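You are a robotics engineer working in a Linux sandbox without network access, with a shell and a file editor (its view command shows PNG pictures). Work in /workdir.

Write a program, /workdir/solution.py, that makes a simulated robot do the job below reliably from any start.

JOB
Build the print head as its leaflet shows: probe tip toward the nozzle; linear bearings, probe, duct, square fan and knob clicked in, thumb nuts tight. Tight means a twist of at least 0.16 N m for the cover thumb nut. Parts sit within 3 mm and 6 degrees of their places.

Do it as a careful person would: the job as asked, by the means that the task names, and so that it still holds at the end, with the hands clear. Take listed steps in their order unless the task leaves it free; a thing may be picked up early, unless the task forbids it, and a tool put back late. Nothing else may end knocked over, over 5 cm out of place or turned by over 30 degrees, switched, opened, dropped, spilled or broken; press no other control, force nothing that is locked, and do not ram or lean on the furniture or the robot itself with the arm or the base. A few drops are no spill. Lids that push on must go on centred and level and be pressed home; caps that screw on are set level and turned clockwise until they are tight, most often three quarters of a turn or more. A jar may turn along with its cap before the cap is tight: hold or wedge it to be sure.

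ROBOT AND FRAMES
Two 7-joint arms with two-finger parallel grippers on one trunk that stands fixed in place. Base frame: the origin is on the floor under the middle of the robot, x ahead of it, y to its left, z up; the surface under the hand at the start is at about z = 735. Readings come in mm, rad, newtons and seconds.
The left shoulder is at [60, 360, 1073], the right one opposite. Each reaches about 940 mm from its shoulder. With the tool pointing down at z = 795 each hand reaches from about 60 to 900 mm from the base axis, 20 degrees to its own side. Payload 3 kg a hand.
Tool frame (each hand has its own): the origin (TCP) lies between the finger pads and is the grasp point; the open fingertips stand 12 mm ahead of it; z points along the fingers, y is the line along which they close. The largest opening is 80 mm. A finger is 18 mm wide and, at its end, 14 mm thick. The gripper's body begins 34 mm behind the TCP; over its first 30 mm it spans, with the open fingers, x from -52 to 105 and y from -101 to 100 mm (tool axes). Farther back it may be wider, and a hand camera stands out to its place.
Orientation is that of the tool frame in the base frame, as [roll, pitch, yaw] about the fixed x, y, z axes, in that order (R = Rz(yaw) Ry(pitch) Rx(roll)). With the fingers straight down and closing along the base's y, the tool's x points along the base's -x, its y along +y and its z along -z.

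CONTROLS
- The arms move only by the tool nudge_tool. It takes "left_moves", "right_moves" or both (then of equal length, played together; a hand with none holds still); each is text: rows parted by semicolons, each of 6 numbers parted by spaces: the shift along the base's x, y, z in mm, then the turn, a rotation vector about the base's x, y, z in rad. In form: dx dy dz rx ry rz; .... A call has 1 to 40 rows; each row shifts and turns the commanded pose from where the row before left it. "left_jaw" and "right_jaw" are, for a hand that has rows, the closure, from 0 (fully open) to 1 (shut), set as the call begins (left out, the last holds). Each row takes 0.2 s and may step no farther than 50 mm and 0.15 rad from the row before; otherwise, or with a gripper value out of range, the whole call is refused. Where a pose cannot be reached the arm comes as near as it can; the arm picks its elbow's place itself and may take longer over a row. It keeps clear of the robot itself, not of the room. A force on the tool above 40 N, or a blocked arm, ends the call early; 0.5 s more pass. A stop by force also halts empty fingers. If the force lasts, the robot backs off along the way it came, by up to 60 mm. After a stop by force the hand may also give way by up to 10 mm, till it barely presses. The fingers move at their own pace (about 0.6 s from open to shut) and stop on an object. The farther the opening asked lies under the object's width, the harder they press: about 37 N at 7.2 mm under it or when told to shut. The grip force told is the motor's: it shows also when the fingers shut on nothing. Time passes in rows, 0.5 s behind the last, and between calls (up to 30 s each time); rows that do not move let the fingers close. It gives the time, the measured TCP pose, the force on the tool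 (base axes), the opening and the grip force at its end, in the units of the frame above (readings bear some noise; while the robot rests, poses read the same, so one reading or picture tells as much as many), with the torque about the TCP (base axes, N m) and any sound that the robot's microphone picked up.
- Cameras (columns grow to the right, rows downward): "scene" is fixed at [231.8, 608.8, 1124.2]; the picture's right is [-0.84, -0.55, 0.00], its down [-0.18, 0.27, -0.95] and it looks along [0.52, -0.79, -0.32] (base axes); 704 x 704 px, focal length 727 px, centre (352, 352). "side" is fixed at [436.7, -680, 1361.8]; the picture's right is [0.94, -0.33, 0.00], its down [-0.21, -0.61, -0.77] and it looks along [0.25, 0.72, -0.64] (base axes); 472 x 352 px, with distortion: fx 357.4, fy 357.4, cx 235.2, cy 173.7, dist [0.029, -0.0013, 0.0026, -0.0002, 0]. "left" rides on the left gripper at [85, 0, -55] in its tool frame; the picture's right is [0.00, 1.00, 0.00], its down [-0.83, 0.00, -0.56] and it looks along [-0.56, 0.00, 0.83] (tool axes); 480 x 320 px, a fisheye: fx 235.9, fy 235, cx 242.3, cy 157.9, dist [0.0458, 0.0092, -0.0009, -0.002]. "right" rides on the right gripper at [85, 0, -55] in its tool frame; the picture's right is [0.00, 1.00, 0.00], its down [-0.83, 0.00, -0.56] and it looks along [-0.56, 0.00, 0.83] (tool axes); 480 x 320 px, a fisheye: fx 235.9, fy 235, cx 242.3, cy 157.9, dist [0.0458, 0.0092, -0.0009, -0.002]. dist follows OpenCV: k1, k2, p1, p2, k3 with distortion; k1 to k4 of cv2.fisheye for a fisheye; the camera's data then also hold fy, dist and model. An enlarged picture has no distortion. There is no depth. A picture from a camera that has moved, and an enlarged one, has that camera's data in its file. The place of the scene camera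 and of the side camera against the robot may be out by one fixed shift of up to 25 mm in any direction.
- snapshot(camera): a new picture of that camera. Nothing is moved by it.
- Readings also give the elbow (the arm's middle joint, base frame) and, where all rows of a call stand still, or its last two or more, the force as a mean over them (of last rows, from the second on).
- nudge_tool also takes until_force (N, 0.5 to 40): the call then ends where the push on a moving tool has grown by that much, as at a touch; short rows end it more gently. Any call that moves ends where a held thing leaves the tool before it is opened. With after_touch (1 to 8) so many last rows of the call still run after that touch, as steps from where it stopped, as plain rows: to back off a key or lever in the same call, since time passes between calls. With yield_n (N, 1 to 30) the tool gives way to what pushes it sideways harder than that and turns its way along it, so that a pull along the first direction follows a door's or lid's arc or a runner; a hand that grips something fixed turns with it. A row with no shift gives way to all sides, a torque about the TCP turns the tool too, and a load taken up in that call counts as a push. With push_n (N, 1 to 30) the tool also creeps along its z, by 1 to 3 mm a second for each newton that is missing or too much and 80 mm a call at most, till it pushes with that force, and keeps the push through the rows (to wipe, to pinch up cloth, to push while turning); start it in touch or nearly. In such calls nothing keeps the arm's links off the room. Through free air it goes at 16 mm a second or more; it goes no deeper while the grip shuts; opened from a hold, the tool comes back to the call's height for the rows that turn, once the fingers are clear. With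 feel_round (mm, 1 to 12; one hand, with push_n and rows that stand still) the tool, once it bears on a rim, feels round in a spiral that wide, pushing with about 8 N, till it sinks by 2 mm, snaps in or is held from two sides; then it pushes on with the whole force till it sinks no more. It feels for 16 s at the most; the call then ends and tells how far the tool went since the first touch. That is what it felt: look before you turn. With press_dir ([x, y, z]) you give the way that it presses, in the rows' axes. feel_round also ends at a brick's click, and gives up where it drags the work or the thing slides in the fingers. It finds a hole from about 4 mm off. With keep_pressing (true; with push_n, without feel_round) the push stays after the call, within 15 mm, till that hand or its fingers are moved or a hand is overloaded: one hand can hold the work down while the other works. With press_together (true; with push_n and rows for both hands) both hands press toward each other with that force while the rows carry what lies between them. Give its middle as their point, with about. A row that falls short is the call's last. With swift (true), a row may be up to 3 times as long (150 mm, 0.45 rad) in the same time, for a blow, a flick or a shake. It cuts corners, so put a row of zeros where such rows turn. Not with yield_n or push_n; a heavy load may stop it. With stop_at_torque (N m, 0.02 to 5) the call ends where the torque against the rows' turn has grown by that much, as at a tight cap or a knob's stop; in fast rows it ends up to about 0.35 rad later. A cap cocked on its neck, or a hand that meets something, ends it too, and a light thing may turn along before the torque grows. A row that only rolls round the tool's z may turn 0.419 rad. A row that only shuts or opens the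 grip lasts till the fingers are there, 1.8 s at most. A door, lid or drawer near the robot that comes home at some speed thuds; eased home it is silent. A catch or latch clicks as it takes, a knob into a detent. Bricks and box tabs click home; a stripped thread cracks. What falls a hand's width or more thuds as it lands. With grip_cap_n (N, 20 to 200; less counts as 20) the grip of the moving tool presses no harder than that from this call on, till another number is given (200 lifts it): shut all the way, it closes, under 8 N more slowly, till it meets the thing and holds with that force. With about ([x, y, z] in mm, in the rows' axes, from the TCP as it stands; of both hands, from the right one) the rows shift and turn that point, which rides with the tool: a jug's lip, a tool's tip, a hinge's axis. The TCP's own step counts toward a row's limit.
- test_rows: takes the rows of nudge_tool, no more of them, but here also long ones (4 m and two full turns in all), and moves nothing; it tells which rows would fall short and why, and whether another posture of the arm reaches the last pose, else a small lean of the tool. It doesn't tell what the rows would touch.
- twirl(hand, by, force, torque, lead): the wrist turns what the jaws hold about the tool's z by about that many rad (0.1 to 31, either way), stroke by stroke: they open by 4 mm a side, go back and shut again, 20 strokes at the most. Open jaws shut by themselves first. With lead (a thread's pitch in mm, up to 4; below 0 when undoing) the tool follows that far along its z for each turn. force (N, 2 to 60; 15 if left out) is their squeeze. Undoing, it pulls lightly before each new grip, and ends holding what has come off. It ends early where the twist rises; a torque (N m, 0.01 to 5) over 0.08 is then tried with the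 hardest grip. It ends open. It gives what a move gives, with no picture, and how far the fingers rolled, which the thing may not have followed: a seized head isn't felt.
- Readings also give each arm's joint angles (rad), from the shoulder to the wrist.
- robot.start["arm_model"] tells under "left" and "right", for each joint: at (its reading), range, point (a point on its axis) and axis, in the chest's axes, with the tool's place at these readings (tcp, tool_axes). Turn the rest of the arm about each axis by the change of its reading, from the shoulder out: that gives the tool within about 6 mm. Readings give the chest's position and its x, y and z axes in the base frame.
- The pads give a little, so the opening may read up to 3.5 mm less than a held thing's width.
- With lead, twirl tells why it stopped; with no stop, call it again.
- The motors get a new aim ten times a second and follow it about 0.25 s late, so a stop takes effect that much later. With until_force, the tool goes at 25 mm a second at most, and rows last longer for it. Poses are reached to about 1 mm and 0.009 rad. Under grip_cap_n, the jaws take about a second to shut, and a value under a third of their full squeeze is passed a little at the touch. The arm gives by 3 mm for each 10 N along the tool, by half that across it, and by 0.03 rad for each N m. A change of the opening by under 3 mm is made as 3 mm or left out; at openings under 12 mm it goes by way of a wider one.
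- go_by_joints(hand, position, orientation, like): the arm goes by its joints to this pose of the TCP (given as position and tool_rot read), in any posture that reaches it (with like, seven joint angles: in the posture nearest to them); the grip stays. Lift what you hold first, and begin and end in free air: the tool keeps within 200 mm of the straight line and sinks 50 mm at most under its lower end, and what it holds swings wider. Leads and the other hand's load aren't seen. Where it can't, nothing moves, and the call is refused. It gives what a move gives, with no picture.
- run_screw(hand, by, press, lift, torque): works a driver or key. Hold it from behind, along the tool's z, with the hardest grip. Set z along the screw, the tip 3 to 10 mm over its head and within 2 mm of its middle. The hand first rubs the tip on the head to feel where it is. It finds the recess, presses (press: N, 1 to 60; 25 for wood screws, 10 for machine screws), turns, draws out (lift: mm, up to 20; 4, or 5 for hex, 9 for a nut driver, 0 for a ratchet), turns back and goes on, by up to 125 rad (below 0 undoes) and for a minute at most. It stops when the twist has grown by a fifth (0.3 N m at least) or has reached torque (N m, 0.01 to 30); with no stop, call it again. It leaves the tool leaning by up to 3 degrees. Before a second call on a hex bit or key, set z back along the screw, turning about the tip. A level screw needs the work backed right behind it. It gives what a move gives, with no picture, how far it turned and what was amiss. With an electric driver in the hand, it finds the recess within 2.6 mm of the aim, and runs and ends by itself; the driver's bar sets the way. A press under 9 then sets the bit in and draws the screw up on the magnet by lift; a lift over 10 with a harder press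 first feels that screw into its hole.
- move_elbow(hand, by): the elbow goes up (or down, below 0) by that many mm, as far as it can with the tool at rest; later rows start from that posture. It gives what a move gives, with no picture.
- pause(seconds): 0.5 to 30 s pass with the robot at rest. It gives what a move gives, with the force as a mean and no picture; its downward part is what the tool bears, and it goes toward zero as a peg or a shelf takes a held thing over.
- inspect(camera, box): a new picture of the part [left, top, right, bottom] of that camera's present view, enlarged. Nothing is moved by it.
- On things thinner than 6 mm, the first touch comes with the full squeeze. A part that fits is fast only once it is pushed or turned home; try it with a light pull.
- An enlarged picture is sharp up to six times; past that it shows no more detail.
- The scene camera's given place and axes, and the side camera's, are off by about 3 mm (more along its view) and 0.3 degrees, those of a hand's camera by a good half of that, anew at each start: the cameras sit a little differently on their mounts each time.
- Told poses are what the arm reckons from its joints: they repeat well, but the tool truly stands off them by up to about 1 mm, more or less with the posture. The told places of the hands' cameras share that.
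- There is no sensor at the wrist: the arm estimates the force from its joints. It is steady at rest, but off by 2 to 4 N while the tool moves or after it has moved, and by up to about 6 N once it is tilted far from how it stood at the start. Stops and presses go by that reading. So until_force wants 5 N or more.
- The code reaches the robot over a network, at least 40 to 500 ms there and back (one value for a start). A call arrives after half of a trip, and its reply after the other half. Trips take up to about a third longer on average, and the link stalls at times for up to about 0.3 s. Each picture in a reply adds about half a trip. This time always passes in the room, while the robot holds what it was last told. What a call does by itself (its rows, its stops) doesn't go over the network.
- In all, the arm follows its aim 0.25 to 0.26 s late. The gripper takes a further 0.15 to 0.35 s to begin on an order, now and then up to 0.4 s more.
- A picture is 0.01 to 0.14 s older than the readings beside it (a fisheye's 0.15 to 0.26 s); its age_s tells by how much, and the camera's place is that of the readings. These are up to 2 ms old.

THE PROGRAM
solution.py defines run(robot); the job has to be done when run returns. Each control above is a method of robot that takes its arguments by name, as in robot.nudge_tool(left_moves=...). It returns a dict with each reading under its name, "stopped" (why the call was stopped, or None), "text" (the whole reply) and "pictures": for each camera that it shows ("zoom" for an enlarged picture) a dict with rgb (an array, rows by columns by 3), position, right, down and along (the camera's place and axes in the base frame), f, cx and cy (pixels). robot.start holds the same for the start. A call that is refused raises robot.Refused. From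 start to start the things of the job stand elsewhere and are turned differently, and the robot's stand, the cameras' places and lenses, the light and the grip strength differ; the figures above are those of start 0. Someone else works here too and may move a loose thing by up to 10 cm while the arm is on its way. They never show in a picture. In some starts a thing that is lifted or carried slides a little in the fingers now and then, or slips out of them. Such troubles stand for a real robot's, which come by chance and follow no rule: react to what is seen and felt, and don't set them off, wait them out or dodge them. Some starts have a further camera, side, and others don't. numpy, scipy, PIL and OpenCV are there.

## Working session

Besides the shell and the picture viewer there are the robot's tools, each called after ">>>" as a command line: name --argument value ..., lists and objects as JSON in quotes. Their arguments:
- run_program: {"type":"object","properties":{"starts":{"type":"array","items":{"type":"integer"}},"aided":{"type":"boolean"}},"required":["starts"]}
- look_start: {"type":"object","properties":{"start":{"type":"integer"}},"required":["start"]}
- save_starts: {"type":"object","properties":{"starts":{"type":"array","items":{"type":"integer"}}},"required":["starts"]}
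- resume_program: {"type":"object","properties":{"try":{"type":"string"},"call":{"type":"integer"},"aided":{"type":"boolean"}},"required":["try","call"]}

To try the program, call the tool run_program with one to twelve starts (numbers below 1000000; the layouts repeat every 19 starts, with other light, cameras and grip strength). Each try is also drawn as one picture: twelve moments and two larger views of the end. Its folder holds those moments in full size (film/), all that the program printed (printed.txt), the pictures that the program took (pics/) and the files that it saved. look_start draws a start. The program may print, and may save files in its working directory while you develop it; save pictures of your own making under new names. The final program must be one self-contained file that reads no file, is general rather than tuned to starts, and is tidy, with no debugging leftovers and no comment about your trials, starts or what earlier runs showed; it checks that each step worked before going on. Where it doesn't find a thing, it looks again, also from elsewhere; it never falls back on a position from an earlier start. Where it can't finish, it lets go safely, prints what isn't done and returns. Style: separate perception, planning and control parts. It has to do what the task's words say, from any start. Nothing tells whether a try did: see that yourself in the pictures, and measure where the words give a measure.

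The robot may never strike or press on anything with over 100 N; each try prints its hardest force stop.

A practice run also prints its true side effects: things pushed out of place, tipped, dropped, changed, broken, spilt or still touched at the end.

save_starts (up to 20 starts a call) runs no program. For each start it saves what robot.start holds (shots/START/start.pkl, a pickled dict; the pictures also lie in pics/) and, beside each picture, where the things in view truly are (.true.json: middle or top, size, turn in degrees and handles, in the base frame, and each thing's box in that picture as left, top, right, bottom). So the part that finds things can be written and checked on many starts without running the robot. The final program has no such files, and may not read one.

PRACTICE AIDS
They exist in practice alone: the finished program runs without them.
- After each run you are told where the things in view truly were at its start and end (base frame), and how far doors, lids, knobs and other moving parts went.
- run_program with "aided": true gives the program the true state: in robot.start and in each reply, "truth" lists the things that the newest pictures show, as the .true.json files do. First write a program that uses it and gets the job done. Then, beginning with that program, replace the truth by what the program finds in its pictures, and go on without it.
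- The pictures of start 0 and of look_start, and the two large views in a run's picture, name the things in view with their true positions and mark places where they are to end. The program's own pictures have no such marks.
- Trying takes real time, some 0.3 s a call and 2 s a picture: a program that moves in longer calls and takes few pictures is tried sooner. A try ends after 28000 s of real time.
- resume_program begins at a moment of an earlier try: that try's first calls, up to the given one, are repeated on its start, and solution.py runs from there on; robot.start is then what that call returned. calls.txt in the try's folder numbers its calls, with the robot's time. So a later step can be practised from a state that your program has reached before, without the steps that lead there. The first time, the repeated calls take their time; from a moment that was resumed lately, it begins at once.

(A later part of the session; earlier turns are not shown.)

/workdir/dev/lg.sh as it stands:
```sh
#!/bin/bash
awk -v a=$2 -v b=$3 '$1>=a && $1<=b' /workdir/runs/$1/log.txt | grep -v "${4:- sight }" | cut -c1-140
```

```bash
cd /workdir/dev && ./lg.sh 028_start12 0 200 | cut -c1-260 | head -120
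```

```text
2 > mount ======== blower
10 sight_carriage 0.88 [606.1  15.3 735. ]
17 strange_spots [array([ 545.8, -109.2,  757. ]), array([ 542.8, -118.2,  802. ]), array([ 572.8, -142.2,  739. ]), array([572.8, -76.2, 73
23 sight_fallen blower 0.90 [ 548.9 -109.1  759.7] tilt 90
23 > rescue blower
23 way left [ 547.  -108.9  763.1] lean -0.45 > 0.90 open 61 cost 1.5 tilt after 13 [441.7 -38.6 750.5]
27 lower 8 False [ 1.1  0.4 -0.9] []
31 lower 7 False [ 0.8 -0.2  1.2] []
34 < rescue 
36 sight_carriage 0.91 [606.7  14.8 735. ]
42 strange_spots [array([326.5, -96.3, 739. ]), array([335.5,  38.7, 739. ]), array([329.5, -48.3, 739. ]), array([ 332.5, -102.3,  784. ])]
48 sight_fallen blower 0.42 [ 322.3 -100.7  748.4] tilt 64
55 sight_fallen blower 0.49 [346.6  27.7 741.2] tilt 50
62 sight_fallen blower 0.39 [320.2 -57.3 749.1] tilt 63
69 sight_fallen blower 0.43 [335.6 -99.4 784.2] tilt 69
69 > rescue blower
69 way left [341.3  27.5 761.4] lean -0.20 > 0.65 open 66 cost 0.3 tilt after 1 [459.9 -40.9 752.2]
72 lower 8 False [-0.4  0.4  0.9] []
73 !! Trying again: the fingers missed the blower
75 > mount ======== blower
77 sight_carriage 0.93 [605.7  14.4 735. ]
84 strange_spots [array([283.6, 141.7, 742. ]), array([271.6, 129.7, 787. ]), array([301.6,  99.7, 739. ]), array([250.6, 108.7, 739. ])]
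91 sight_fallen blower 0.52 [289.8 154.9 734.3] tilt 90
98 sight_fallen blower 0.46 [262.9 144.7 790.5] tilt 76
104 sight_fallen blower 0.44 [296.1  97.4 746.9] tilt 63
111 sight_fallen blower 0.37 [241.2 128.3 743.7] tilt 79
111 > rescue blower
111 !! Trying again: the fingers cannot get at the blower
113 > mount ======== blower
115 sight_carriage 0.92 [606.5  13.7 735. ]
122 strange_spots [array([283.6, 141.7, 742. ]), array([271.6, 126.7, 784. ]), array([301.6,  99.7, 739. ]), array([304.6, -14.3, 739. ])]
129 sight_fallen blower 0.52 [289.  155.2 725.3] tilt 90
135 sight_fallen blower 0.42 [261.5 119.6 790.7] tilt 69
142 sight_fallen blower 0.48 [308.4  93.2 744.1] tilt 103
148 sight_fallen blower 0.36 [311.3  -8.6 729.9] tilt 64
148 > rescue blower
148 !! Trying again: the fingers cannot get at the blower
150 > mount ======== blower
152 sight_carriage 0.91 [605.7  13.7 735. ]
159 strange_spots [array([283.6, 138.7, 742. ]), array([271.6, 129.7, 787. ]), array([301.6,  96.7, 739. ]), array([304.6, -17.3, 739. ])]
166 sight_fallen blower 0.43 [295.8 137.6 738.4] tilt 62
173 sight_fallen blower 0.41 [263.  123.2 794.7] tilt 69
179 sight_fallen blower 0.46 [309.2  91.2 740.3] tilt 104
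185 sight_fallen blower 0.40 [305.3 -13.8 741.6] tilt 115
185 > rescue blower
185 way right [319.9  94.7 758.5] lean -0.45 > 1.05 open 69 cost 1.5 tilt after 18 [455.7 -46.2 762. ]
192 lower 8 False [-0.2  0.3  0.4] []
193 !! Trying again: the fingers missed the blower
195 > mount ======== blower
200 sight_carriage 0.93 [606.9  14.4 735. ]
```

```bash
cd /workdir && cat src/55_hands.py src/34_bench.py
```

```text
TILE_SPACING = np.array([170.0, 200.0, 0.0])
CALIBRATION_VIEWS = ((0.1, 0.0), (0.65, 1.0), (0.7, -0.5), (0.5, -2.0))     # slant and swing
THREE_SIDES = ((0.6, 0.9), (0.6, -1.2), (-0.15, 0.0))


class Scout:
    """Moves the arms over the table, one at a time, and keeps what is known of it up to date."""

    def __init__(self, robot):
        self.robot = robot
        self.arms = {side: Arm(robot, side) for side in ('left', 'right')}
        self.arm = self.arms['left']
        self.bench = Bench()
        self.planner = Planner({side: arm.reach for side, arm in self.arms.items()}, self.bench)
        self.surveys = 0

    def use(self, side):
        """Makes one arm the working one, with the other out of its way."""
        for arm in self.arms.values():
            if arm.side != side:
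                self.park(arm)
        self.arm = self.arms[side]
        if self.arm.is_wound_up:
            self.park(self.arm)

    def use_nearest(self, point):
        self.use(min(self.arms.values(), key=lambda arm: np.linalg.norm(arm.reach.shoulder - point) - 60 * (arm is self.arm)).side)

    def park(self, arm, opening=FULL_OPENING):
        if gap_between(arm.tool, arm.rest) > 20:
            self.arm = arm
            try:
                arm.rise(TABLE_Z + 130 - arm.aim[2, 3], 45)
                self.travel(arm.rest, opening)
            except FellShort:
                with suppress(FellShort):
                    arm.rise((arm.rest - arm.aim)[2, 3], 45)
                arm.go_home()
                self.travel(arm.rest, opening)

    def travel(self, goal, opening=None, load=None, but=None):
        """Moves over the things on the table to a goal, slowly where that leads near to something tall."""
        arm = self.arm
        arm.unwind()
        goals = self.planner.way(arm.side, arm.aim, goal, opening or arm.opening, load, but)
        tall = self.bench.clutter[self.bench.clutter[:, 2] > TABLE_Z + 25]
        cramped = any(hand_clearance(T, FULL_OPENING, tall, 30.0) < 30 for T in goals)
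        arm.go(*goals, step=15.0 if cramped else 45.0, opening=opening)

    def look_from_above(self, point, radius, distance=380, slant=0.3, swing=0.0, blockers=()):
        arm = self.arm
        for farther in (0, 40, 80, 120):
            goal = arm.reach.vantage(arm.mount, point, distance + farther, slant, swing * arm.reach.roll_sense)
            if hand_clearance(goal, arm.opening, self.bench.clutter) > 15:
                break
        with suppress(FellShort):
            self.travel(goal)
        return arm.look(point, radius, blockers)

    def carriage_places(self):
        """Where to look for the carriage: where it last was, where teal showed at the start, then all over."""
        if self.bench.carriage is not None:
            yield self.bench.carriage[:3, 3]
        views = [View(picture) for picture in self.robot.start['pictures'].values()]
        seen = sorted((spot for view in views for spot in spots(view, CARRIAGE)), key=lambda spot: np.hypot(*spot[:2]))
        yield from [spot for spot in seen if spot[0] > 250 and np.hypot(*spot[:2]) < 900][:3]
        yield from (np.array([x, y, TABLE_Z]) for x in (420, 660) for y in (0, 260, -260))

    def find_carriage(self):
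        head = self.bench.head()
        for place in self.carriage_places():
            for radius in (210, 140):
                found = sight_carriage(self.look_from_above(place, radius), head, place)
                place = found.pose[:3, 3]
                if found.score > 0.5:
                    self.bench.carriage = found.pose
                    return
                if found.score == 0:
                    break
        raise Trouble('the carriage was not found')

    def calibrate(self, side):
        """Finds how an arm's camera truly sits."""
        self.use(side)
        self.find_carriage()
        arm, middle = self.arm, self.bench.carriage[:3, 3] + 15 * UP
        views = [self.look_from_above(middle, 105, 270, slant, swing) for slant, swing in CALIBRATION_VIEWS]
        pads = arm.look(arm.tool[:3, 3], 58)
        pads.blockers = []
        error, carriage = calibrate(views, self.bench.carriage, pads, arm.tool, arm.opening)
        for view in views:
            view.camera = view.told @ error
        if min(score(view, CARRIAGE.shape, carriage) for view in views) < 0.45:
            raise Trouble('the views of the carriage do not agree')
        arm.mount_error, arm.usual_table, self.bench.carriage = error, views[0].table_colour, carriage

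    def survey(self, kinds=KINDS):
        """Looks over the table round the carriage, from other places each time."""
        first = not len(self.bench.ground)
        self.surveys += 1
        rows, columns = (3, 4) if self.surveys % 2 else (4, 5)
        middle = self.bench.carriage[:3, 3] - (40, 0, 0)
        wide = []
        for k, column in enumerate(np.arange(columns) - (columns - 1) / 2):
            for row in (np.arange(rows) - (rows - 1) / 2) * (-1) ** k:
                place = middle + TILE_SPACING * (row, column, 0)
                self.use_nearest(place)
                view = self.look_from_above(place, 135, slant=0.4 if first else 0.25)
                self.bench.note([found for kind in kinds for found in sightings(view, kind)])
                if first:
                    wide.append(self.arm.snapshot())
        if first:
            self.bench.note_clutter(clutter_in(wide, self.bench.carriage[:3, 3]))

    def seek(self, kind, place, radius=140):
        """Looks for a part round the place where it last was."""
        place = np.array([*place[:2], TABLE_Z])
        self.bench.note(sightings(self.look_from_above(place, radius, slant=0.2, blockers=self.bench.built()), kind))

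    def hunt(self, kind, place):
        """Looks from three sides for a part that has fallen near a place."""
        place = np.array([*place[:2], TABLE_Z + 15])
        self.use_nearest(place)
        self.find_carriage()

        def views_of(point, radius):
            return [self.look_from_above(point, radius, 330, slant, swing, self.bench.built()) for slant, swing in THREE_SIDES]

        found = []
        for spot in strange_spots(views_of(place, 130), kind, self.bench.things(), place):
            found.append(sight_fallen(views_of(spot, 2 * kind.shape.radius + 5), kind, spot))
            if found[-1].is_sure and found[-1].score > 0.65:
                break
        return max((part for part in found if part.score > LIKELY), key=lambda part: part.score, default=None)

    def confirm(self, part):
        """Takes a closer look at a part that is not yet sure."""
        self.use_nearest(part.middle)
        again = sight(self.look_from_above(part.middle, part.kind.shape.radius + 40, slant=0.1), part.kind, part.cue_spot)
        again.views += np.linalg.norm(again.middle - part.middle) < 4
        self.bench.loose.remove(part)
        if again.is_sure:
            self.bench.note([again])
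        else:
            around = sightings(self.arm.look(part.middle, 140, self.bench.built()), part.kind)
            self.bench.note([found for found in around if found.trust > 0.8 and not part.covers(found.middle)])

    def locate(self, kind):
        """A sure sighting of a loose part of this kind."""
        for search_again in (False, True, True):
            if search_again:
                self.survey({seat.kind for seat in self.bench.open_seats()})
            for _ in range(6):
                parts = [part for part in self.bench.candidates(kind) if part.trust > (0.6 if search_again else 0.8)]
                if not parts:
                    break
                if parts[0].is_sure:
                    return parts[0]
                self.confirm(parts[0])
        raise Trouble(f'no {kind.name} was found')


LIKELY = 0.42   # the least score at which a part counts as seen


@lru_cache(maxsize=None)
def head_with(seats):
    """The carriage and the parts in these seats, as one kind of thing."""
    things = [(CARRIAGE.shape, np.eye(4))] + [(seat.kind.shape, seat.pose) for seat in seats]
    return Kind('head', joined(things), 'teal', 1, []) if seats else CARRIAGE


@dataclass
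class Bench:
    """What is known of the things on the table."""
    carriage: np.ndarray = None
    seated: list = field(default_factory=list)
    loose: list = field(default_factory=list)
    clutter: np.ndarray = field(default_factory=lambda: np.zeros((0, 3)))
    ground: list = field(default_factory=list)      # points where things were seen lying, so that there is table

    def open_seats(self):
        return [seat for seat in SEATS if seat not in self.seated]

    def mounted(self):
        return [(seat.kind.shape, self.carriage @ seat.pose) for seat in self.seated]

    def built(self):
        return [] if self.carriage is None else [(CARRIAGE.shape, self.carriage)] + self.mounted()

    def head(self):
        return head_with(tuple(self.seated))

    def things(self, but=None):
        built = [] if but is not None and but.kind is CARRIAGE else self.built()
        return built + [(part.kind.shape, part.pose) for part in self.parts() if part is not but]

    def obstacles(self, but=None):
        """Points on the kit's things."""
        return np.concatenate([np.zeros((0, 3))] + [apply(T, outer_points(shape)) for shape, T in self.things(but)])

    def note(self, found):
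        """Takes in the sightings of one view. Of those that share a place, the most trusted stays."""
        before = list(self.loose)
        for new in found:
            if new.score < LIKELY or Sighting(CARRIAGE, self.carriage).covers(new.middle):
                continue
            old = next((old for old in before if old.kind is new.kind and np.linalg.norm(old.middle - new.middle) < 5), None)
            if old is None:
                self.loose.append(new)
                continue
            before.remove(old)
            old.views += 1
            if new.score > old.score:
                old.pose, old.score = new.pose, new.score
        kept = []
        for part in sorted(self.loose, key=lambda part: -part.trust):
            if not any(other.covers(part.middle, 5) or part.covers(other.middle, 5) for other in kept):
                kept.append(part)
        self.loose = kept

    def candidates(self, kind):
        return sorted((part for part in self.loose if part.kind is kind), key=lambda part: -part.trust)

    def parts(self):
        """The most trusted sightings, as many of each kind as are still to be mounted."""
        wanted = [seat.kind for seat in self.open_seats()]
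        return [part for kind in KINDS for part in self.candidates(kind)[:wanted.count(kind)] if part.trust > 0.8]

    def note_clutter(self, points):
        """Keeps those points that are not on the kit's own things."""
        things = [Sighting(CARRIAGE, self.carriage)] + self.parts()
        self.clutter = points[~np.any([thing.covers(points, 12) for thing in things], axis=0)]
        self.ground = np.concatenate([apply(thing.pose, thing.kind.shape.corners)[:, :2] for thing in things])
```

```bash
cd /workdir && cat src/60_build.py
```

```text
CLEAR_HEIGHT = 78.0     # over the table, at which a part passes over all of the carriage
CLICK_FORCE = 32.0
TIGHT_TWIST = 0.16      # N m
FREE_RUN = 11 * np.pi   # a nut has a good six turns of thread, and surely runs free for this much of them
NUT_OPENING = 32.0
POKES = [(0.0, 0.0), (0.0, 0.0), *circle(1.1, sides=4), *circle(1.7, sides=8)[1::2]]


@dataclass
class Load:
    """The part in the hand."""
    part: Sighting
    hold: Hold
    gripped: np.ndarray     # its pose in the tool's frame as it was gripped, or after it last slid
    held: np.ndarray        # and as it was last seen
    slid: bool = False


class Builder(Scout):
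    """Takes the parts, puts them on the carriage and checks each."""

    def __init__(self, robot):
        super().__init__(robot)
        self.load = None
        self.lost = None            # a part that has fallen, and about where
        self.delivered = False      # whether the present step's part has been let go at its seat
        self.turned = 0.0           # how far it has been screwed on
        self.doubts = []

    def prepare(self):
        for side in self.arms:
            self.persist(self.calibrate, side)
        self.persist(self.survey)

    def build(self):
        self.prepare()
        for seat in self.bench.open_seats():
            self.planner = Planner(self.planner.reaches, self.bench)
            self.delivered = False
            self.persist(self.mount, seat, tries=14)
            self.bench.seated.append(seat)

    def persist(self, step, *arguments, tries=3):
        for left in reversed(range(tries)):
            try:
                return step(*arguments)
            except (Trouble, self.robot.Refused) as trouble:
                if not left:
                    raise Trouble(trouble) from None
                print(f'Trying again: {trouble}')
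                with suppress(Trouble, self.robot.Refused):
                    self.recover()
                    if isinstance(trouble, FellShort):
                        self.planner.missed.append((trouble.side, trouble.goal))
                        self.park(self.arm, None)
                    if isinstance(trouble, CarriageLost):
                        self.find_carriage()

    def recover(self):
        """Lifts the hand clear, and notes where its part has fallen if that has slipped out."""
        arm = self.arm
        if self.load and not arm.is_holding:
            self.load, self.lost = None, Sighting(self.load.part.kind, arm.tool @ self.load.held)
        if not self.load:
            arm.release(min(arm.opening + 6, FULL_OPENING))
        with suppress(FellShort):
            arm.rise(TABLE_Z + 120 - arm.aim[2, 3])

    def finish(self):
        """Lays down what is still held and clears the hands away."""
        for step in (self.recover, self.lay_aside) if self.load else ():
            with suppress(Trouble, self.robot.Refused):
                step()
        for arm in sorted(self.arms.values(), key=lambda arm: arm is not self.arm):
            with suppress(Trouble):
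                self.persist(self.park, arm)

    # ----- taking, carrying and laying down

    def take(self, part, carry):
        self.use(carry.side)
        arm, kind, grip = self.arm, part.kind, carry.hold.grip
        to_tool = carry.take.twin @ carry.hold.tool
        self.travel(self.planner.overlook(arm.side, arm.mount, part.pose @ to_tool, part.middle), FULL_OPENING)
        high = arm.look(part.middle, kind.shape.radius + 18)
        seen = sight(high, kind, part.cue_spot)
        self.follow(part, seen.pose, seen.score)

        self.planner.failed.append((carry.side, carry.hold))
        tool = part.pose @ to_tool
        hover = shifted(tool, (TABLE_Z + kind.shape.high[2] + 20 - tool[2, 3]) * UP)
        arm.go(shifted(hover, max(10, TABLE_Z + 85 - hover[2, 3]) * UP), step=15, opening=grip.width + TAKE_PLAYS[0])
        if arm.lower(hover, 12, 5):
            raise Trouble(f'something is in the way over the {kind.name}')
        arm.trim(0.8)
        low = arm.look(part.middle, kind.shape.radius + 8)
        T = fit_closely(high, low, kind, part.pose)
        self.follow(part, T, score(low, kind.shape, T))

        tool = part.pose @ to_tool
        if carry.take.play != TAKE_PLAYS[0]:
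            arm.open(grip.width + carry.take.play)
        arm.lower(tool, 10, 4)
        if arm.tool[2, 3] > tool[2, 3] + 3.5:
            raise Trouble(f'the fingers met something at the {kind.name}')
        arm.open(0)
        if abs(arm.opening - (grip.width - 0.9)) > 2.2:
            raise Trouble(f'the fingers did not close on the {kind.name} as they should')
        miss = (inverse(arm.tool) @ tool)[:3, 3]
        held = shifted(inverse(carry.hold.tool), miss * (1, 0, 1))
        self.load = Load(part, carry.hold, held, held)
        if part in self.bench.loose:
            self.bench.loose.remove(part)
        arm.rise(20)

    def follow(self, part, T, merit):
        """Takes a fresh pose for a part. If the part has gone or moved much, it has to be planned for anew."""
        T, before = part.kind.like(T, part.pose), part.pose
        if merit > LIKELY - 0.07:
            part.pose = T
            if gap_between(T, before) < 6 and angle_between(T, before) < 0.15:
                return
        elif part.kind is not CARRIAGE:
            self.bench.loose.remove(part)
            self.arm.rise(TABLE_Z + 100 - self.arm.aim[2, 3])
            self.arm.open(FULL_OPENING)
            self.seek(part.kind, part.middle)
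        if part.kind is CARRIAGE:
            self.find_carriage()
        raise Trouble(f'the {part.kind.name} is not where it was seen')

    def carry_to(self, goal):
        load = self.load
        self.travel(goal, load=apply(load.held, load.part.kind.shape.corners), but=load.part)
        self.check_load()

    def check_load(self):
        """Looks how the part sits in the fingers."""
        arm, load = self.arm, self.load
        kind = load.part.kind
        if not arm.is_holding:
            raise Trouble(f'the {kind.name} slipped out of the fingers')
        if kind is not CARRIAGE:
            view = arm.look(apply(arm.tool @ load.held, kind.shape.middle), kind.shape.radius + 9)
            load.held, _ = fit_held(view, kind, load.hold.grip, arm.tool, load.gripped)
            if gap_between(load.held, load.gripped) > 1.5:
                load.gripped, load.slid = load.held, True

    def lay_down(self, target, stance):
        arm, load = self.arm, self.load
        self.carry_to(shifted(target @ stance.twin @ inverse(load.held), 25 * UP))
        tool = target @ stance.twin @ inverse(load.held)
        arm.go(shifted(tool, 22 * UP))
        arm.lower(shifted(tool, -4 * UP), 8, 2)
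        if arm.tool[2, 3] > tool[2, 3] + 6:
            self.bench.clutter = np.r_[self.bench.clutter, target[None, :3, 3]]
            raise Trouble(f'there is no room to lay the {load.part.kind.name} down')
        arm.release(load.hold.grip.width + stance.play)
        self.load = None
        if load.part.kind is CARRIAGE:
            self.bench.carriage = target
        else:
            self.bench.loose.append(Sighting(load.part.kind, target, 1.0, views=2))
        arm.rise(load.part.kind.shape.high[2] + 20)

    def lay_aside(self):
        """Lays the held part on a free place."""
        _, target, carry = self.planner.relay(self.load.part, {(self.arm.side, self.load.hold): Stance(np.eye(4), 0, 0)})
        if carry:
            self.lay_down(target, carry.put)
        else:
            self.lay_down(self.load.part.kind.like(self.load.part.pose, self.arm.tool @ self.load.held), Stance(np.eye(4), PUT_PLAY, 0))

    def shift(self, part, target, carry):
        """Moves a thing to another place on the table."""
        if carry is None:
            raise Trouble(f'there is no way to move the {part.kind.name}')
        self.take(part, carry)
        self.lay_down(target, carry.put)

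    def rescue(self, part):
        """Takes a part that lies tilted or cramped as best it can, and lays it on a free place."""
        way = self.planner.rescue(part)
        if way is None:
            raise Trouble(f'the fingers cannot get at the {part.kind.name}')
        self.use(way.side)
        self.planner.rescued.append(way.take)
        self.bench.loose = [other for other in self.bench.loose if other is not part]
        arm, self.lost = self.arm, part
        self.travel(shifted(way.take, (TABLE_Z + 115 - way.take[2, 3]) * UP), way.opening)
        arm.trim(0.5)
        arm.lower(way.take, 8, 3)
        arm.open(0)
        if not arm.is_holding:
            raise Trouble(f'the fingers missed the {part.kind.name}')
        arm.rise(25, 3)
        self.travel(shifted(way.put, 25 * UP), load=apply(way.held, part.kind.shape.corners))
        self.lost = Sighting(part.kind, way.put @ way.held)
        arm.lower(shifted(way.put, -min(12, lowest_of_hand(way.put) - TABLE_Z) * UP), 7, 2)
        arm.release(way.opening + 10)
        arm.rise(max(TABLE_Z + 115 - arm.aim[2, 3], 50))
        arm.go(tool_pose(arm.aim[:3, 3], arm.heading))

    def retrieve(self, seat):
        """Finds the part that has fallen, and sees that it lies properly on the table unless it is in its seat."""
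        for _ in range(3):
            part = self.find_carriage() if self.lost.kind is CARRIAGE else self.hunt(self.lost.kind, self.lost.middle)
            if part is None:
                break
            if part.kind is seat.kind and self.seat_error(part, seat) < (1.8 if self.delivered else seat.entry - 1):
                self.lost, self.delivered = None, True
                return
            if tilt_of(part.pose) < 0.15 and part.pose[2, 3] < TABLE_Z + 3:
                self.bench.loose.append(Sighting(part.kind, level_pose(*part.pose[:2, 3], TABLE_Z, yaw_of(part.pose)), 1.0, views=2))
                break
            self.rescue(part)
        else:
            raise Trouble(f'the {self.lost.kind.name} does not lie upright yet')
        self.lost, self.delivered = None, False

    def bring_near(self):
        """Brings the carriage to where both arms reach all of it."""
        target = self.planner.handy_pose()
        if target is None:
            return
        for part in self.planner.in_the_way(target):
            keep_off = apply(target, outer_points(CARRIAGE.shape))
            self.shift(part, *self.planner.relay(part, self.planner.takes(part), keep_off=keep_off)[1:])
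        carriage = Sighting(CARRIAGE, self.bench.carriage)
        self.shift(carriage, target, self.planner.carry_to_table(carriage, target))

    # ----- mounting

    def mount(self, seat):
        if self.lost:
            self.retrieve(seat)
        if not self.delivered:
            if self.load and self.load.part.kind is not seat.kind:
                self.lay_aside()
            if not self.load:
                self.fetch(seat)
            self.insert(seat)
        self.fasten(seat)

    def fetch(self, seat):
        """Takes up the part for a seat, by way of a free place if no one hold serves at both ends."""
        planner = self.planner
        if not self.bench.seated and planner.stretch(self.bench.carriage[:3, 3]) > 0.2:
            self.bring_near()
        part = self.locate(seat.kind)
        carry = planner.carry_to_seat(part, seat)
        if carry is None or carry.cost > 4:
            cost, target, first_leg = planner.relay(part, planner.takes(part), seat)
            if min(cost, carry.cost if carry else np.inf) > 5 + 20 * len(planner.rescued):
                self.rescue(part)
                raise Trouble(f'the {seat.kind.name} lay too cramped to be held properly')
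            if carry is None or cost + 1.5 < carry.cost:
                self.shift(part, target, first_leg)
                part = self.bench.loose[-1]
                carry = planner.carry_to_seat(part, seat)
        if carry is None:
            raise Trouble(f'no arm can bring the {seat.kind.name} to its seat')
        self.take(part, carry)

    def view_seat(self, seat, radius):
        """A picture of the carriage round a seat, past the held part."""
        arm = self.arm
        middle = (apply(self.bench.carriage, seat.place) + seat.entry * UP + arm.tool[:3, 3]) / 2
        return arm.look(middle, radius, self.bench.mounted() + [(seat.kind.shape, arm.tool @ self.load.held)])

    def follow_carriage(self, views, reach=8.0):
        """Fits the carriage anew, within `reach` of where it was."""
        poses = [self.bench.carriage @ level_pose(yaw=yaw) for yaw in np.linspace(-reach, reach, 7) / 130]
        T = fit_flat(views, CARRIAGE.shape, search(views, CARRIAGE.shape, poses, shift_grid(reach, 1), 0.8)[0])
        if score(views[-1], CARRIAGE.shape, T) < 0.5:
            raise CarriageLost('the carriage is not where it was')
        self.bench.carriage = T

    def insert(self, seat):
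        """Lowers the held part into its seat, feeling round if it will not go in, and lets go."""
        arm, load = self.arm, self.load
        stance = self.planner.puts(load.part, seat).get((arm.side, load.hold))
        if stance is None:
            self.lay_aside()
            raise Trouble(f'the {seat.kind.name} has to be held another way')

        def tool_at(height, offset=(0, 0)):
            return self.bench.carriage @ shifted(seat.pose, (*offset, height)) @ stance.twin @ inverse(load.held)

        self.carry_to(tool_at(max(seat.entry + 35, CLEAR_HEIGHT - seat.place[2])))
        views = [self.view_seat(seat, 75)]
        self.follow_carriage(views)
        for offset in POKES:
            free_depth = seat.entry - self.planner.lowest_free(tool_at, np.arange(seat.slide, seat.entry + 1, 0.5), arm.opening)
            if free_depth < 2.5 or (load.slid and len(self.planner.failed) < 4):
                break
            arm.go(tool_at(seat.entry + 5), step=20)
            self.follow_carriage(views + [self.view_seat(seat, 60)], 2.0)
            self.check_load()
            views = []
            arm.sounds.clear()
            arm.settle(tool_at(seat.entry + 2.5, offset))
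            arm.lower(tool_at(seat.slide or -6, offset), 12)
            depth = (tool_at(seat.entry) - arm.tool)[2, 3]
            if depth > min(3, 0.55 * free_depth) or self.heard_click or not arm.is_holding:
                if seat.fixing == 'clicks' and not seat.slide and not self.heard_click and arm.is_holding:
                    arm.lower(shifted(arm.aim, -20 * UP), CLICK_FORCE, 1)
                arm.release(load.hold.grip.width + PUT_PLAY)
                self.load, self.delivered, self.turned = None, True, 0.0
                return
            arm.rise(5)
        arm.rise(TABLE_Z + 120 - arm.aim[2, 3])
        self.lay_aside()
        if load.slid and len(self.planner.failed) < 2:
            raise Trouble(f'the {seat.kind.name} slid in the fingers')
        self.lost = self.bench.loose.pop()
        raise Trouble(f'the {seat.kind.name} did not go in as it was held')

    @property
    def heard_click(self):
        return any('snap' in sound or 'click' in sound for sound in self.arm.sounds)

    def fasten(self, seat):
        """Checks a part that has been let go at its seat, and presses or screws it home."""
        tight = seat.fixing == 'screws' and self.screw(seat)
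        for presses in range(3):
            view = self.view_seated(seat)
            if not seat.centres and not self.heard_click and self.centre(seat, view):
                view = self.view_seated(seat)
            height = self.seat_error(fit_seated([view], seat.kind, self.bench.carriage @ seat.pose), seat)
            if height < 1.8 and (seat.fixing != 'clicks' or self.heard_click or presses == 2):
                break
            if seat.fixing == 'screws' and height < seat.entry + 2:
                raise Trouble(f'the {seat.kind.name} stands {height:.1f} mm over its seat')
            if presses == 2 or height > seat.entry + 2:
                self.lost = Sighting(seat.kind, self.bench.carriage @ seat.pose)
                raise Trouble(f'the {seat.kind.name} is not in its seat')
            self.press(seat)
        if seat.fixing == 'clicks' and not self.heard_click:
            self.doubts.append(f'the {seat.kind.name} is in place, but no click was heard')
        if seat.fixing == 'screws' and not tight:
            self.doubts.append(f'a {seat.kind.name} is down, but its twist was not felt to reach {TIGHT_TWIST} N m')

    def view_seated(self, seat):
        """A picture of a part in its seat, with the hand drawn back."""
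        arm, bench = self.arm, self.bench
        arm.rise(TABLE_Z + max(CLEAR_HEIGHT + 12, seat.place[2] + seat.entry + 55) - arm.aim[2, 3])
        arm.open(FULL_OPENING)
        view = arm.look(apply(bench.carriage, seat.place), 70, bench.mounted() + [(seat.kind.shape, bench.carriage @ seat.pose)])
        self.follow_carriage([view])
        view.blockers[-1] = (CARRIAGE.shape, bench.carriage)
        return view

    def centre(self, seat, view):
        """Draws a rod along its cradle if it does not lie in the middle. Tells whether it did."""
        arm, target = self.arm, self.bench.carriage @ seat.pose
        offset = offset_along(view, seat.kind.shape, target)
        hold = self.planner.hold_in_seat(arm.side, seat) if abs(offset) > 1.6 else None
        if hold is None:
            return False
        outward = np.sign(hold.grip.y)
        before, after = (target @ pose((0, outward * max(0, outward * shift), seat.slide)) @ hold.tool for shift in (offset, -offset))
        opening = hold.grip.width + PUT_PLAY + (0 if outward else 2 * abs(offset))
        arm.go(shifted(before, (arm.aim - before)[2, 3] * UP), shifted(before, 45 * UP), opening=opening, step=20)
        if not arm.lower(before, 10, 3):
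            arm.open(0)
            arm.go(after, step=1)
            arm.release(opening)
        return True

    def seat_error(self, part, seat):
        """How far a part stands over a seat; infinite if it is not in line with it."""
        target = self.bench.carriage @ seat.pose
        error = inverse(target) @ part.kind.like(part.pose, target)
        in_line = part.score > LIKELY - 0.07 and np.hypot(*error[:2, 3]) < 2.6 and abs(yaw_of(error)) < 0.09 and tilt_of(error) < 0.15
        return error[2, 3] if in_line else np.inf

    def press(self, seat):
        """Presses on the middle of a part with shut fingers."""
        arm, target = self.arm, self.bench.carriage @ seat.pose
        points = apply(target, outer_points(seat.kind.shape))
        top = np.append(target[:2, 3], round_about(points, target[:3, 3], 9)[:, 2].max(initial=0))
        goal, cost = self.planner.upright_at(arm.side, top, arm.heading, np.r_[self.bench.obstacles(), points])
        if cost == np.inf:
            raise Trouble(f'there is no room to press the {seat.kind.name} home')
        arm.go(shifted(goal, (arm.aim - goal)[2, 3] * UP), shifted(goal, (seat.entry + 4) * UP), opening=0, step=20)
        arm.lower(shifted(goal, -15 * UP), CLICK_FORCE if seat.fixing == 'clicks' else 10, 1)

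    # ----- screwing

    def screw(self, seat):
        """Runs a nut down and tightens it, until the carriage begins to turn along. Tells whether it felt tight."""
        arm, point = self.arm, self.over_nut(seat)
        first, last = self.planner.stroke(arm.side, point, NUT_OPENING)
        if first - last < 1.2:
            raise Trouble('there is no room to turn the thumb nut')
        arm.open(NUT_OPENING)
        upright = tool_pose(point, np.clip(arm.heading, last, first))
        arm.go(shifted(upright, max(0.0, (arm.aim - upright)[2, 3]) * UP))
        arm.lower(upright, 12, 4)
        readings, drags = [], 0
        while self.turned < 2 * FREE_RUN and drags < 3:
            if arm.heading < last + 0.5 or (arm.tool - arm.aim)[2, 3] < 3:
                self.bear_on_nut(seat, first)
            readings.append(self.turn_nut(min(max(FREE_RUN - self.turned, 0.25), arm.heading - last - 0.2)))
            dragged = self.carriage_turn(seat) > 0.04
            if dragged or np.mean(readings[-4:]) - np.median(readings) > TIGHT_TWIST:
                twist = np.mean([self.turn_nut(0.035) for _ in range(5)]) - np.median(readings)
                drags += self.carriage_turn(seat) > 0.04
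                if twist > TIGHT_TWIST:
                    break
        else:
            twist = 0.0
        arm.roll(self.over_nut(seat), arm.heading, NUT_OPENING)
        return twist > TIGHT_TWIST

    def over_nut(self, seat):
        return apply(self.bench.carriage, seat.place) + 18.5 * UP

    def bear_on_nut(self, seat, heading):
        """Grips a nut afresh and bears down on it, which keeps the carriage from turning along."""
        arm, point = self.arm, self.over_nut(seat)
        arm.roll(point, arm.heading, NUT_OPENING)
        arm.roll(point, heading)
        arm.open(0)
        if abs(arm.opening - NUT.grips[0].width) > 2.5:
            raise Trouble('the fingers did not close on the thumb nut')
        arm.roll(point - np.clip(0.17 * arm.squeeze, 4, 6) * UP, heading)

    def turn_nut(self, angle):
        """Turns the nut on; gives the reading of the twist."""
        self.arm.roll(self.arm.aim[:3, 3], self.arm.heading - angle)
        self.turned += angle
        return self.arm.twist

    def carriage_turn(self, seat):
        """How far the carriage has turned along with a nut since the last look."""
        bench, pivot = self.bench, apply(self.bench.carriage, seat.place)
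        view = self.arm.look(pivot - 30 * UP, 90, [(NUT.shape, bench.carriage @ seat.pose)])
        before, shape = bench.carriage, bench.head().shape
        T = fit_swivelled(view, shape, before, pivot)
        if score(view, shape, T) < LIKELY:
            self.turned = max(self.turned, FREE_RUN)
            raise CarriageLost('the carriage has turned away')
        bench.carriage = T
        return wrap(yaw_of(before) - yaw_of(T))


def run(robot):
    builder = Builder(robot)
    try:
        builder.build()
    except Trouble as trouble:
        print(f'Gave up: {trouble}')
    builder.finish()
    missing = [seat.kind.name for seat in builder.bench.open_seats()]
    print('Not mounted: ' + ', '.join(missing) if missing else 'The print head is built.')
    for doubt in builder.doubts:
        print(f'In doubt: {doubt}')
```

```bash
cd /workdir && cat src/32_find.py
```

```text
@dataclass(eq=False)
class Sighting:
    """A part, where it was seen and how well it matched."""
    kind: Kind
    pose: np.ndarray
    score: float = 0.0
    views: int = 1

    @property
    def middle(self):
        return apply(self.pose, self.kind.shape.middle)

    @property
    def trust(self):
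        """Colour and size make a match more telling."""
        return self.score + 0.3 * (self.kind.cue != 'metal') + 0.005 * self.kind.shape.radius + 0.3 * (1 - 1 / self.views)

    @property
    def is_sure(self):
        """Whether it has been seen well, and from two sides, so that it is no mere picture of a part."""
        return self.views > 1 and self.score > (0.72 if self.kind.cue == 'metal' else 0.6 if self.kind.cue == 'white' else 0.45)

    @property
    def cue_spot(self):
        return apply(self.pose, cue_of(self.kind)[0])

    def covers(self, points, margin=0.0):
        """Which points lie over the part's outline."""
        local = apply(inverse(self.pose), points)[..., :2]
        return np.all((local > self.kind.shape.low[:2] - margin) & (local < self.kind.shape.high[:2] + margin), axis=-1)


@lru_cache(maxsize=None)
def cue_of(kind):
    """The middle of a part's telling colour and the area that it covers, seen from above."""
    points = kind.shape.face_points[kind.shape.face_colours == kind.cue]
    return points.mean(0), ConvexHull(points[:, :2]).volume


def spots(view, kind):
    """Points where a patch of about the part's colour and size shows."""
    middle, area = cue_of(kind)
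    level = TABLE_Z + middle[2]
    cue = view.colours[kind.cue]
    if kind.cue == 'metal':
        blur = 0.6 * np.sqrt(area / np.pi) * view.scale_at(view.on_level(view.centre, level)) / 2
        small = cv2.resize(cue * view.relief, None, fx=0.5, fy=0.5, interpolation=cv2.INTER_AREA)
        blobs = cv2.GaussianBlur(small, (0, 0), blur) - cv2.GaussianBlur(small, (0, 0), 2.5 * blur)
        peaks = (blobs > 0.09) & (blobs == cv2.dilate(blobs, np.ones((int(2 * blur) * 2 + 1,) * 2)))
        return list(view.on_level(2 * np.argwhere(peaks)[:, ::-1] + 0.5, level))
    mask = (cue > 0.5) & (view.relief < 0.6) if kind.cue == 'white' else cue > 0.5
    outlines, _ = cv2.findContours(cv2.morphologyEx(np.uint8(mask), cv2.MORPH_OPEN, np.ones((3, 3))), cv2.RETR_LIST, cv2.CHAIN_APPROX_SIMPLE)
    patches = [cv2.moments(np.float32(view.on_level(outline[:, 0], level)[:, :2])) for outline in outlines if len(outline) > 3]
    return [np.array([m['m10'] / m['m00'], m['m01'] / m['m00'], level]) for m in patches if 0.4 * area < m['m00'] < 1.6 * area + 200]


def bare_round(view, points):
    """How much bare table shows round the outline of these points."""
    pixels = view.project(points)
    outward = unit(circle(1.0, sides=48))
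    outline = pixels[np.argmax(outward @ pixels.T, axis=1)]
    ring = np.concatenate([outline + outward * gap * view.scale_at(points[0]) for gap in (5, 9)])
    ring = ring[view.shows(view.on_level(ring, TABLE_Z))]
    return float(sample(view.colours['table'], ring[None]).mean()) if len(ring) else 0.0


def sightings(view, kind):
    """Everything in a view that may be this part, lying on the table."""
    middle, _ = cue_of(kind)
    room = lay(circle(np.linalg.norm(kind.shape.corners - middle, axis=1).max()), 0)
    found = [sight(view, kind, spot) for spot in spots(view, kind) if bare_round(view, spot + room) > 0.6]
    for part in found:
        outline = apply(part.pose, kind.shape.corners)
        part.score *= bare_round(view, outline) * view.shows(outline).mean()
    return found


def along_streaks(views, shape, T):
    """Turns a lying rod until it runs along the streaks of light on it."""
    turns = sorted(np.linspace(-0.25, 0.25, 51), key=abs)
    return T @ level_pose(yaw=turns[np.argmax(sum(streakiness(view, shape, T, 0.15, turns) for view in views))])


def fit_lying(views, kind, T, slack, height_spread=0.01):
    """Fits the pose of a part that lies level."""
    reaches = (2.5 * slack, 1.5 * slack, slack)
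    T = refine(views, kind.shape, T, (3, 3, height_spread, 1e-4, 1e-4, 0.1 if kind.turns else 1e-4), reaches=reaches)
    if kind.shape.axis:
        T = refine(views, kind.shape, along_streaks(views, kind.shape, T), (3, 3, height_spread, 1e-4, 1e-4, 1e-4), reaches=reaches)
    return T


def sight(view, kind, spot, reach=None):
    """The best pose on the table for a part whose telling colour is near `spot`."""
    shape, (middle, _) = kind.shape, cue_of(kind)
    slack = 0.5 + shape.radius / 50
    reach = reach or 4 + shape.radius / 4
    poses = [level_pose(*spot[:2], TABLE_Z, yaw) @ level_pose(*-middle[:2]) for yaw in kind.yaws(3 * slack / shape.radius)]
    found = [fit_lying([view], kind, T, slack) for T in search([view], shape, poses, shift_grid(reach, 1.2 * slack), slack, 3)]
    best = max(found, key=lambda T: score(view, shape, T) * bare_round(view, apply(T, shape.corners)))
    return Sighting(kind, best, score(view, shape, best))


def fit_closely(high, low, kind, T):
    """Fits a lying part, which the high view shows at T, to a close view from the side as well."""
    T = search([low], kind.shape, [T], shift_grid(2.4, 0.3), 0.3)[0]
    return fit_lying([high, low], kind, T, 0.5, 0.2 if kind.shape.axis else 0.7)


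def sight_carriage(view, kind, near):
    """The carriage, with what is built on it, where the most teal shows round a point."""
    pixels = np.argwhere(view.colours['teal'][::3, ::3] > 0.5)[:, ::-1] * 3
    points = view.on_level(pixels, TABLE_Z + 8)
    for radius in (170, 130, 110, 110, 110):
        close = points[np.linalg.norm((points - near)[:, :2], axis=1) < radius]
        if len(close) < 30:
            return Sighting(kind, pose(near))
        near = np.append(cv2.minAreaRect(np.float32(close[:, :2]))[0], TABLE_Z) if radius < 130 else close.mean(0)
    return sight(view, kind, near)


def fit_flat(views, shape, T):
    T = refine(views, shape, T, (2, 2, 1, 1e-4, 1e-4, 0.02))
    return level_pose(*T[:3, 3], yaw_of(T))


def fit_swivelled(view, shape, T, pivot):
    """The pose of a thing that may have been turned a little, clockwise, about an upright axis through the pivot."""
    poses = [turned_about(pivot, -turn * UP) @ T for turn in np.arange(0, 0.37, 0.03)]
    return fit_flat([view], shape, search([view], shape, poses, shift_grid(3, 1), 1.2)[0])


def fit_held(view, kind, grip, tool, held):
    """A held part's pose in the tool's frame, which is `held` unless it has slid, and how well that matches.

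    One view tells little of the distance, so a small miss is put down to the height at which the part was gripped.
    """
    shape = kind.shape
    swivel = 0.05 if grip.width < 6 else 0.01 if kind.turns else 1e-4
    kept = refine([view], shape, tool @ held, (0.05, 0.7, 0.7, 0.01, 0.02, swivel), tool)
    slack = 0.3 + shape.radius / 70
    poses = [tool @ pose(turn=(0, pitch, 0)) @ held for pitch in np.linspace(-0.3, 0.3, 13)]
    slid = [refine([view], shape, T, (1, 0.7, 1, 0.01, 0.03, swivel), tool)
            for T in search([view], shape, poses, shift_grid(10, 1.3 * slack, tool[:3, [0, 2]].T), slack, 2)]
    scores = [score(view, shape, T) for T in [kept] + slid]
    best = np.argmax(scores) if max(scores) > scores[0] + 0.12 else 0
    return inverse(tool) @ ([kept] + slid)[best], scores[best]


def fit_seated(views, kind, target):
    """The pose of a part that should be at the target."""
    T = refine(views, kind.shape, target, (0.4, 0.4, 2, 0.02, 0.02, 0.02 if kind.turns else 1e-4), reaches=(3, 2, 1.4, 1.0, 0.7, 0.5))
    return Sighting(kind, T, min(score(view, kind.shape, T) for view in views))


def offset_along(view, shape, target):
    """How far a rod lies from the target along its axis; 0 if it does not show there."""
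    offsets = np.arange(-8, 8.1, 0.25)
    axis = target[:3, :3] @ shape.axis
    T = search([view], shape, [shifted(target, aside * np.cross(UP, axis)) for aside in (-0.4, 0, 0.4)], np.outer(offsets, axis), 0.4)[0]
    return (T - target)[:3, 3] @ axis if score(view, shape, T) > 0.6 else 0.0


def strange_spots(views, kind, known, place, count=4):
    """Points round a place at which all views show a part's colour where none of the known things has it."""
    grid = np.array([shift_grid(130, 3) + (*place[:2], TABLE_Z + height) for height in np.arange(4, 76, 3)])
    alike = ('metal', 'black', 'white') if kind.cue in ('metal', 'black', 'white') else (kind.cue,)
    merit = np.ones(grid.shape[:2])
    for view in views:
        cue = view.colours[kind.cue].copy()
        for points in (apply(T, points) for shape, T in known for points, colour in shape.solids if colour in alike):
            cv2.fillConvexPoly(cue, cv2.convexHull(np.int32(view.project(points))), 0)
        cue = cv2.erode(cue, np.ones((7, 7))) * view.relief if kind.cue == 'metal' else cv2.morphologyEx(cue, cv2.MORPH_OPEN, np.ones((5, 5)))
        blobs = cv2.GaussianBlur(cue, (0, 0), 0.6 * np.sqrt(cue_of(kind)[1] / np.pi) * view.scale_at(grid[0].mean(0)))
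        merit *= sample(np.pad(blobs, 1), view.project(grid) + 1) + 0.03
    found = []
    while len(found) < count and merit.max() > 0.09 ** len(views):
        found.append(grid.reshape(-1, 3)[merit.argmax()])
        merit[np.linalg.norm(grid - found[-1], axis=2) < kind.shape.radius + 10] = 0
    return found


def sight_fallen(views, kind, spot):
    """The best pose, however tilted, for a part whose telling colour is at `spot`. The upright is held a little likelier."""
    shape, (middle, _) = kind.shape, cue_of(kind)
    cube = np.array(list(itertools.product(range(-2, 3), repeat=3)))
    poses = [pose(spot) @ turn @ pose(-middle) for turn in kind.tumbles(0.4)]
    for step, count in ((0.4, 24), (0.2, 12), (0.1, 8)):
        slack = 0.4 + step * shape.radius / 6
        best = search(views, shape, poses, 1.5 * slack * cube, slack, count)
        poses = [T @ turned_about(shape.middle, turn * step / 3) for T in best for turn in cube[np.abs(cube).max(1) < 2]]
    fits = [kind.righted(refine(views, shape, T, (2, 2, 2, 0.1, 0.1, 0.1), pose(apply(T, shape.middle)))) for T in best]
    found = [Sighting(kind, T, np.mean(sorted(score(view, shape, T) for view in views)[1:]), len(views)) for T in fits]
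    return max(found, key=lambda part: part.score + 0.05 * part.pose[2, 2])


def fine_pattern(view):
    """Three layers: where the picture shows the room, its fine detail at an even contrast, and where it shows bare table."""
    pixels = np.stack(np.meshgrid(*(np.arange(2, side, 4) for side in view.size)), -1)
    free = view.shows(view.camera[:3, 3] + 400 * view.rays(pixels.reshape(-1, 2))).reshape(pixels.shape[:2])
    free &= np.linalg.norm((pixels - view.centre) / view.size, axis=2) < 0.6
    free = cv2.resize(cv2.erode(np.uint8(free), np.ones((5, 5))), tuple(view.size))
    grey = np.log(view.image.mean(2) + 5)
    fine = grey - cv2.GaussianBlur(grey, (0, 0), 3)
    fine /= np.sqrt(cv2.GaussianBlur(fine ** 2, (0, 0), 4) + (3 * np.median(np.abs(fine))) ** 2 + 1e-6)
    return np.dstack([free, fine * free, view.colours['table'] * free]).astype(np.float32)


def clutter_in(views, centre):
    """Points on whatever stands on the table, each at the height at which wide views from many places agree."""
    patterns = [fine_pattern(view) for view in views]
    grid = np.stack(np.meshgrid(np.arange(-360, 400, 20), np.arange(-560, 560, 20)), -1) + centre[:2]

    def layers_at(height):
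        points = np.insert(grid, 2, TABLE_Z + height, axis=2)
        maps = [cv2.resize(np.float32(view.project(points)), None, fx=10, fy=10) for view in views]
        return np.moveaxis([sample(pattern, pixels) for pattern, pixels in zip(patterns, maps)], 3, 0)

    def agreement(height):
        shown, fine, _ = layers_at(height)
        pairs = np.maximum(shown.sum(0) * (shown.sum(0) - 1), 9)
        return cv2.GaussianBlur((fine.sum(0) ** 2 - (fine ** 2).sum(0)) / pairs, (0, 0), 2.5)[::3, ::3]

    heights = np.arange(0, 280, 4.0)
    match = np.array([agreement(height).ravel() for height in heights])
    best, height = match.max(0), heights[match.argmax(0)]
    places = cv2.resize(grid, None, fx=10, fy=10)[::3, ::3].reshape(-1, 2)
    height[(best < 0.22) | outshone(views, np.c_[places, TABLE_Z + height], best)] = 0
    shown, _, table = layers_at(0).sum(1)[:, ::3, ::3].reshape(3, -1)
    return np.c_[places, TABLE_Z + height][table <= np.where(height > 12, 0.9, 0.15) * shown]


def outshone(views, points, merits):
    """Which points have, in most views, a much better one on their line of sight."""
    votes = np.zeros(len(points))
    for view in views:
        shown = view.shows(points)
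        columns, rows = view.project(points[shown]).round().astype(int).T
        best = np.zeros(view.size[::-1], np.float32)
        np.maximum.at(best, (rows, columns), merits[shown])
        votes[shown] += np.sign(cv2.dilate(best, np.ones((5, 5)))[rows, columns] - 1.25 * merits[shown])
    return votes >= 0
```

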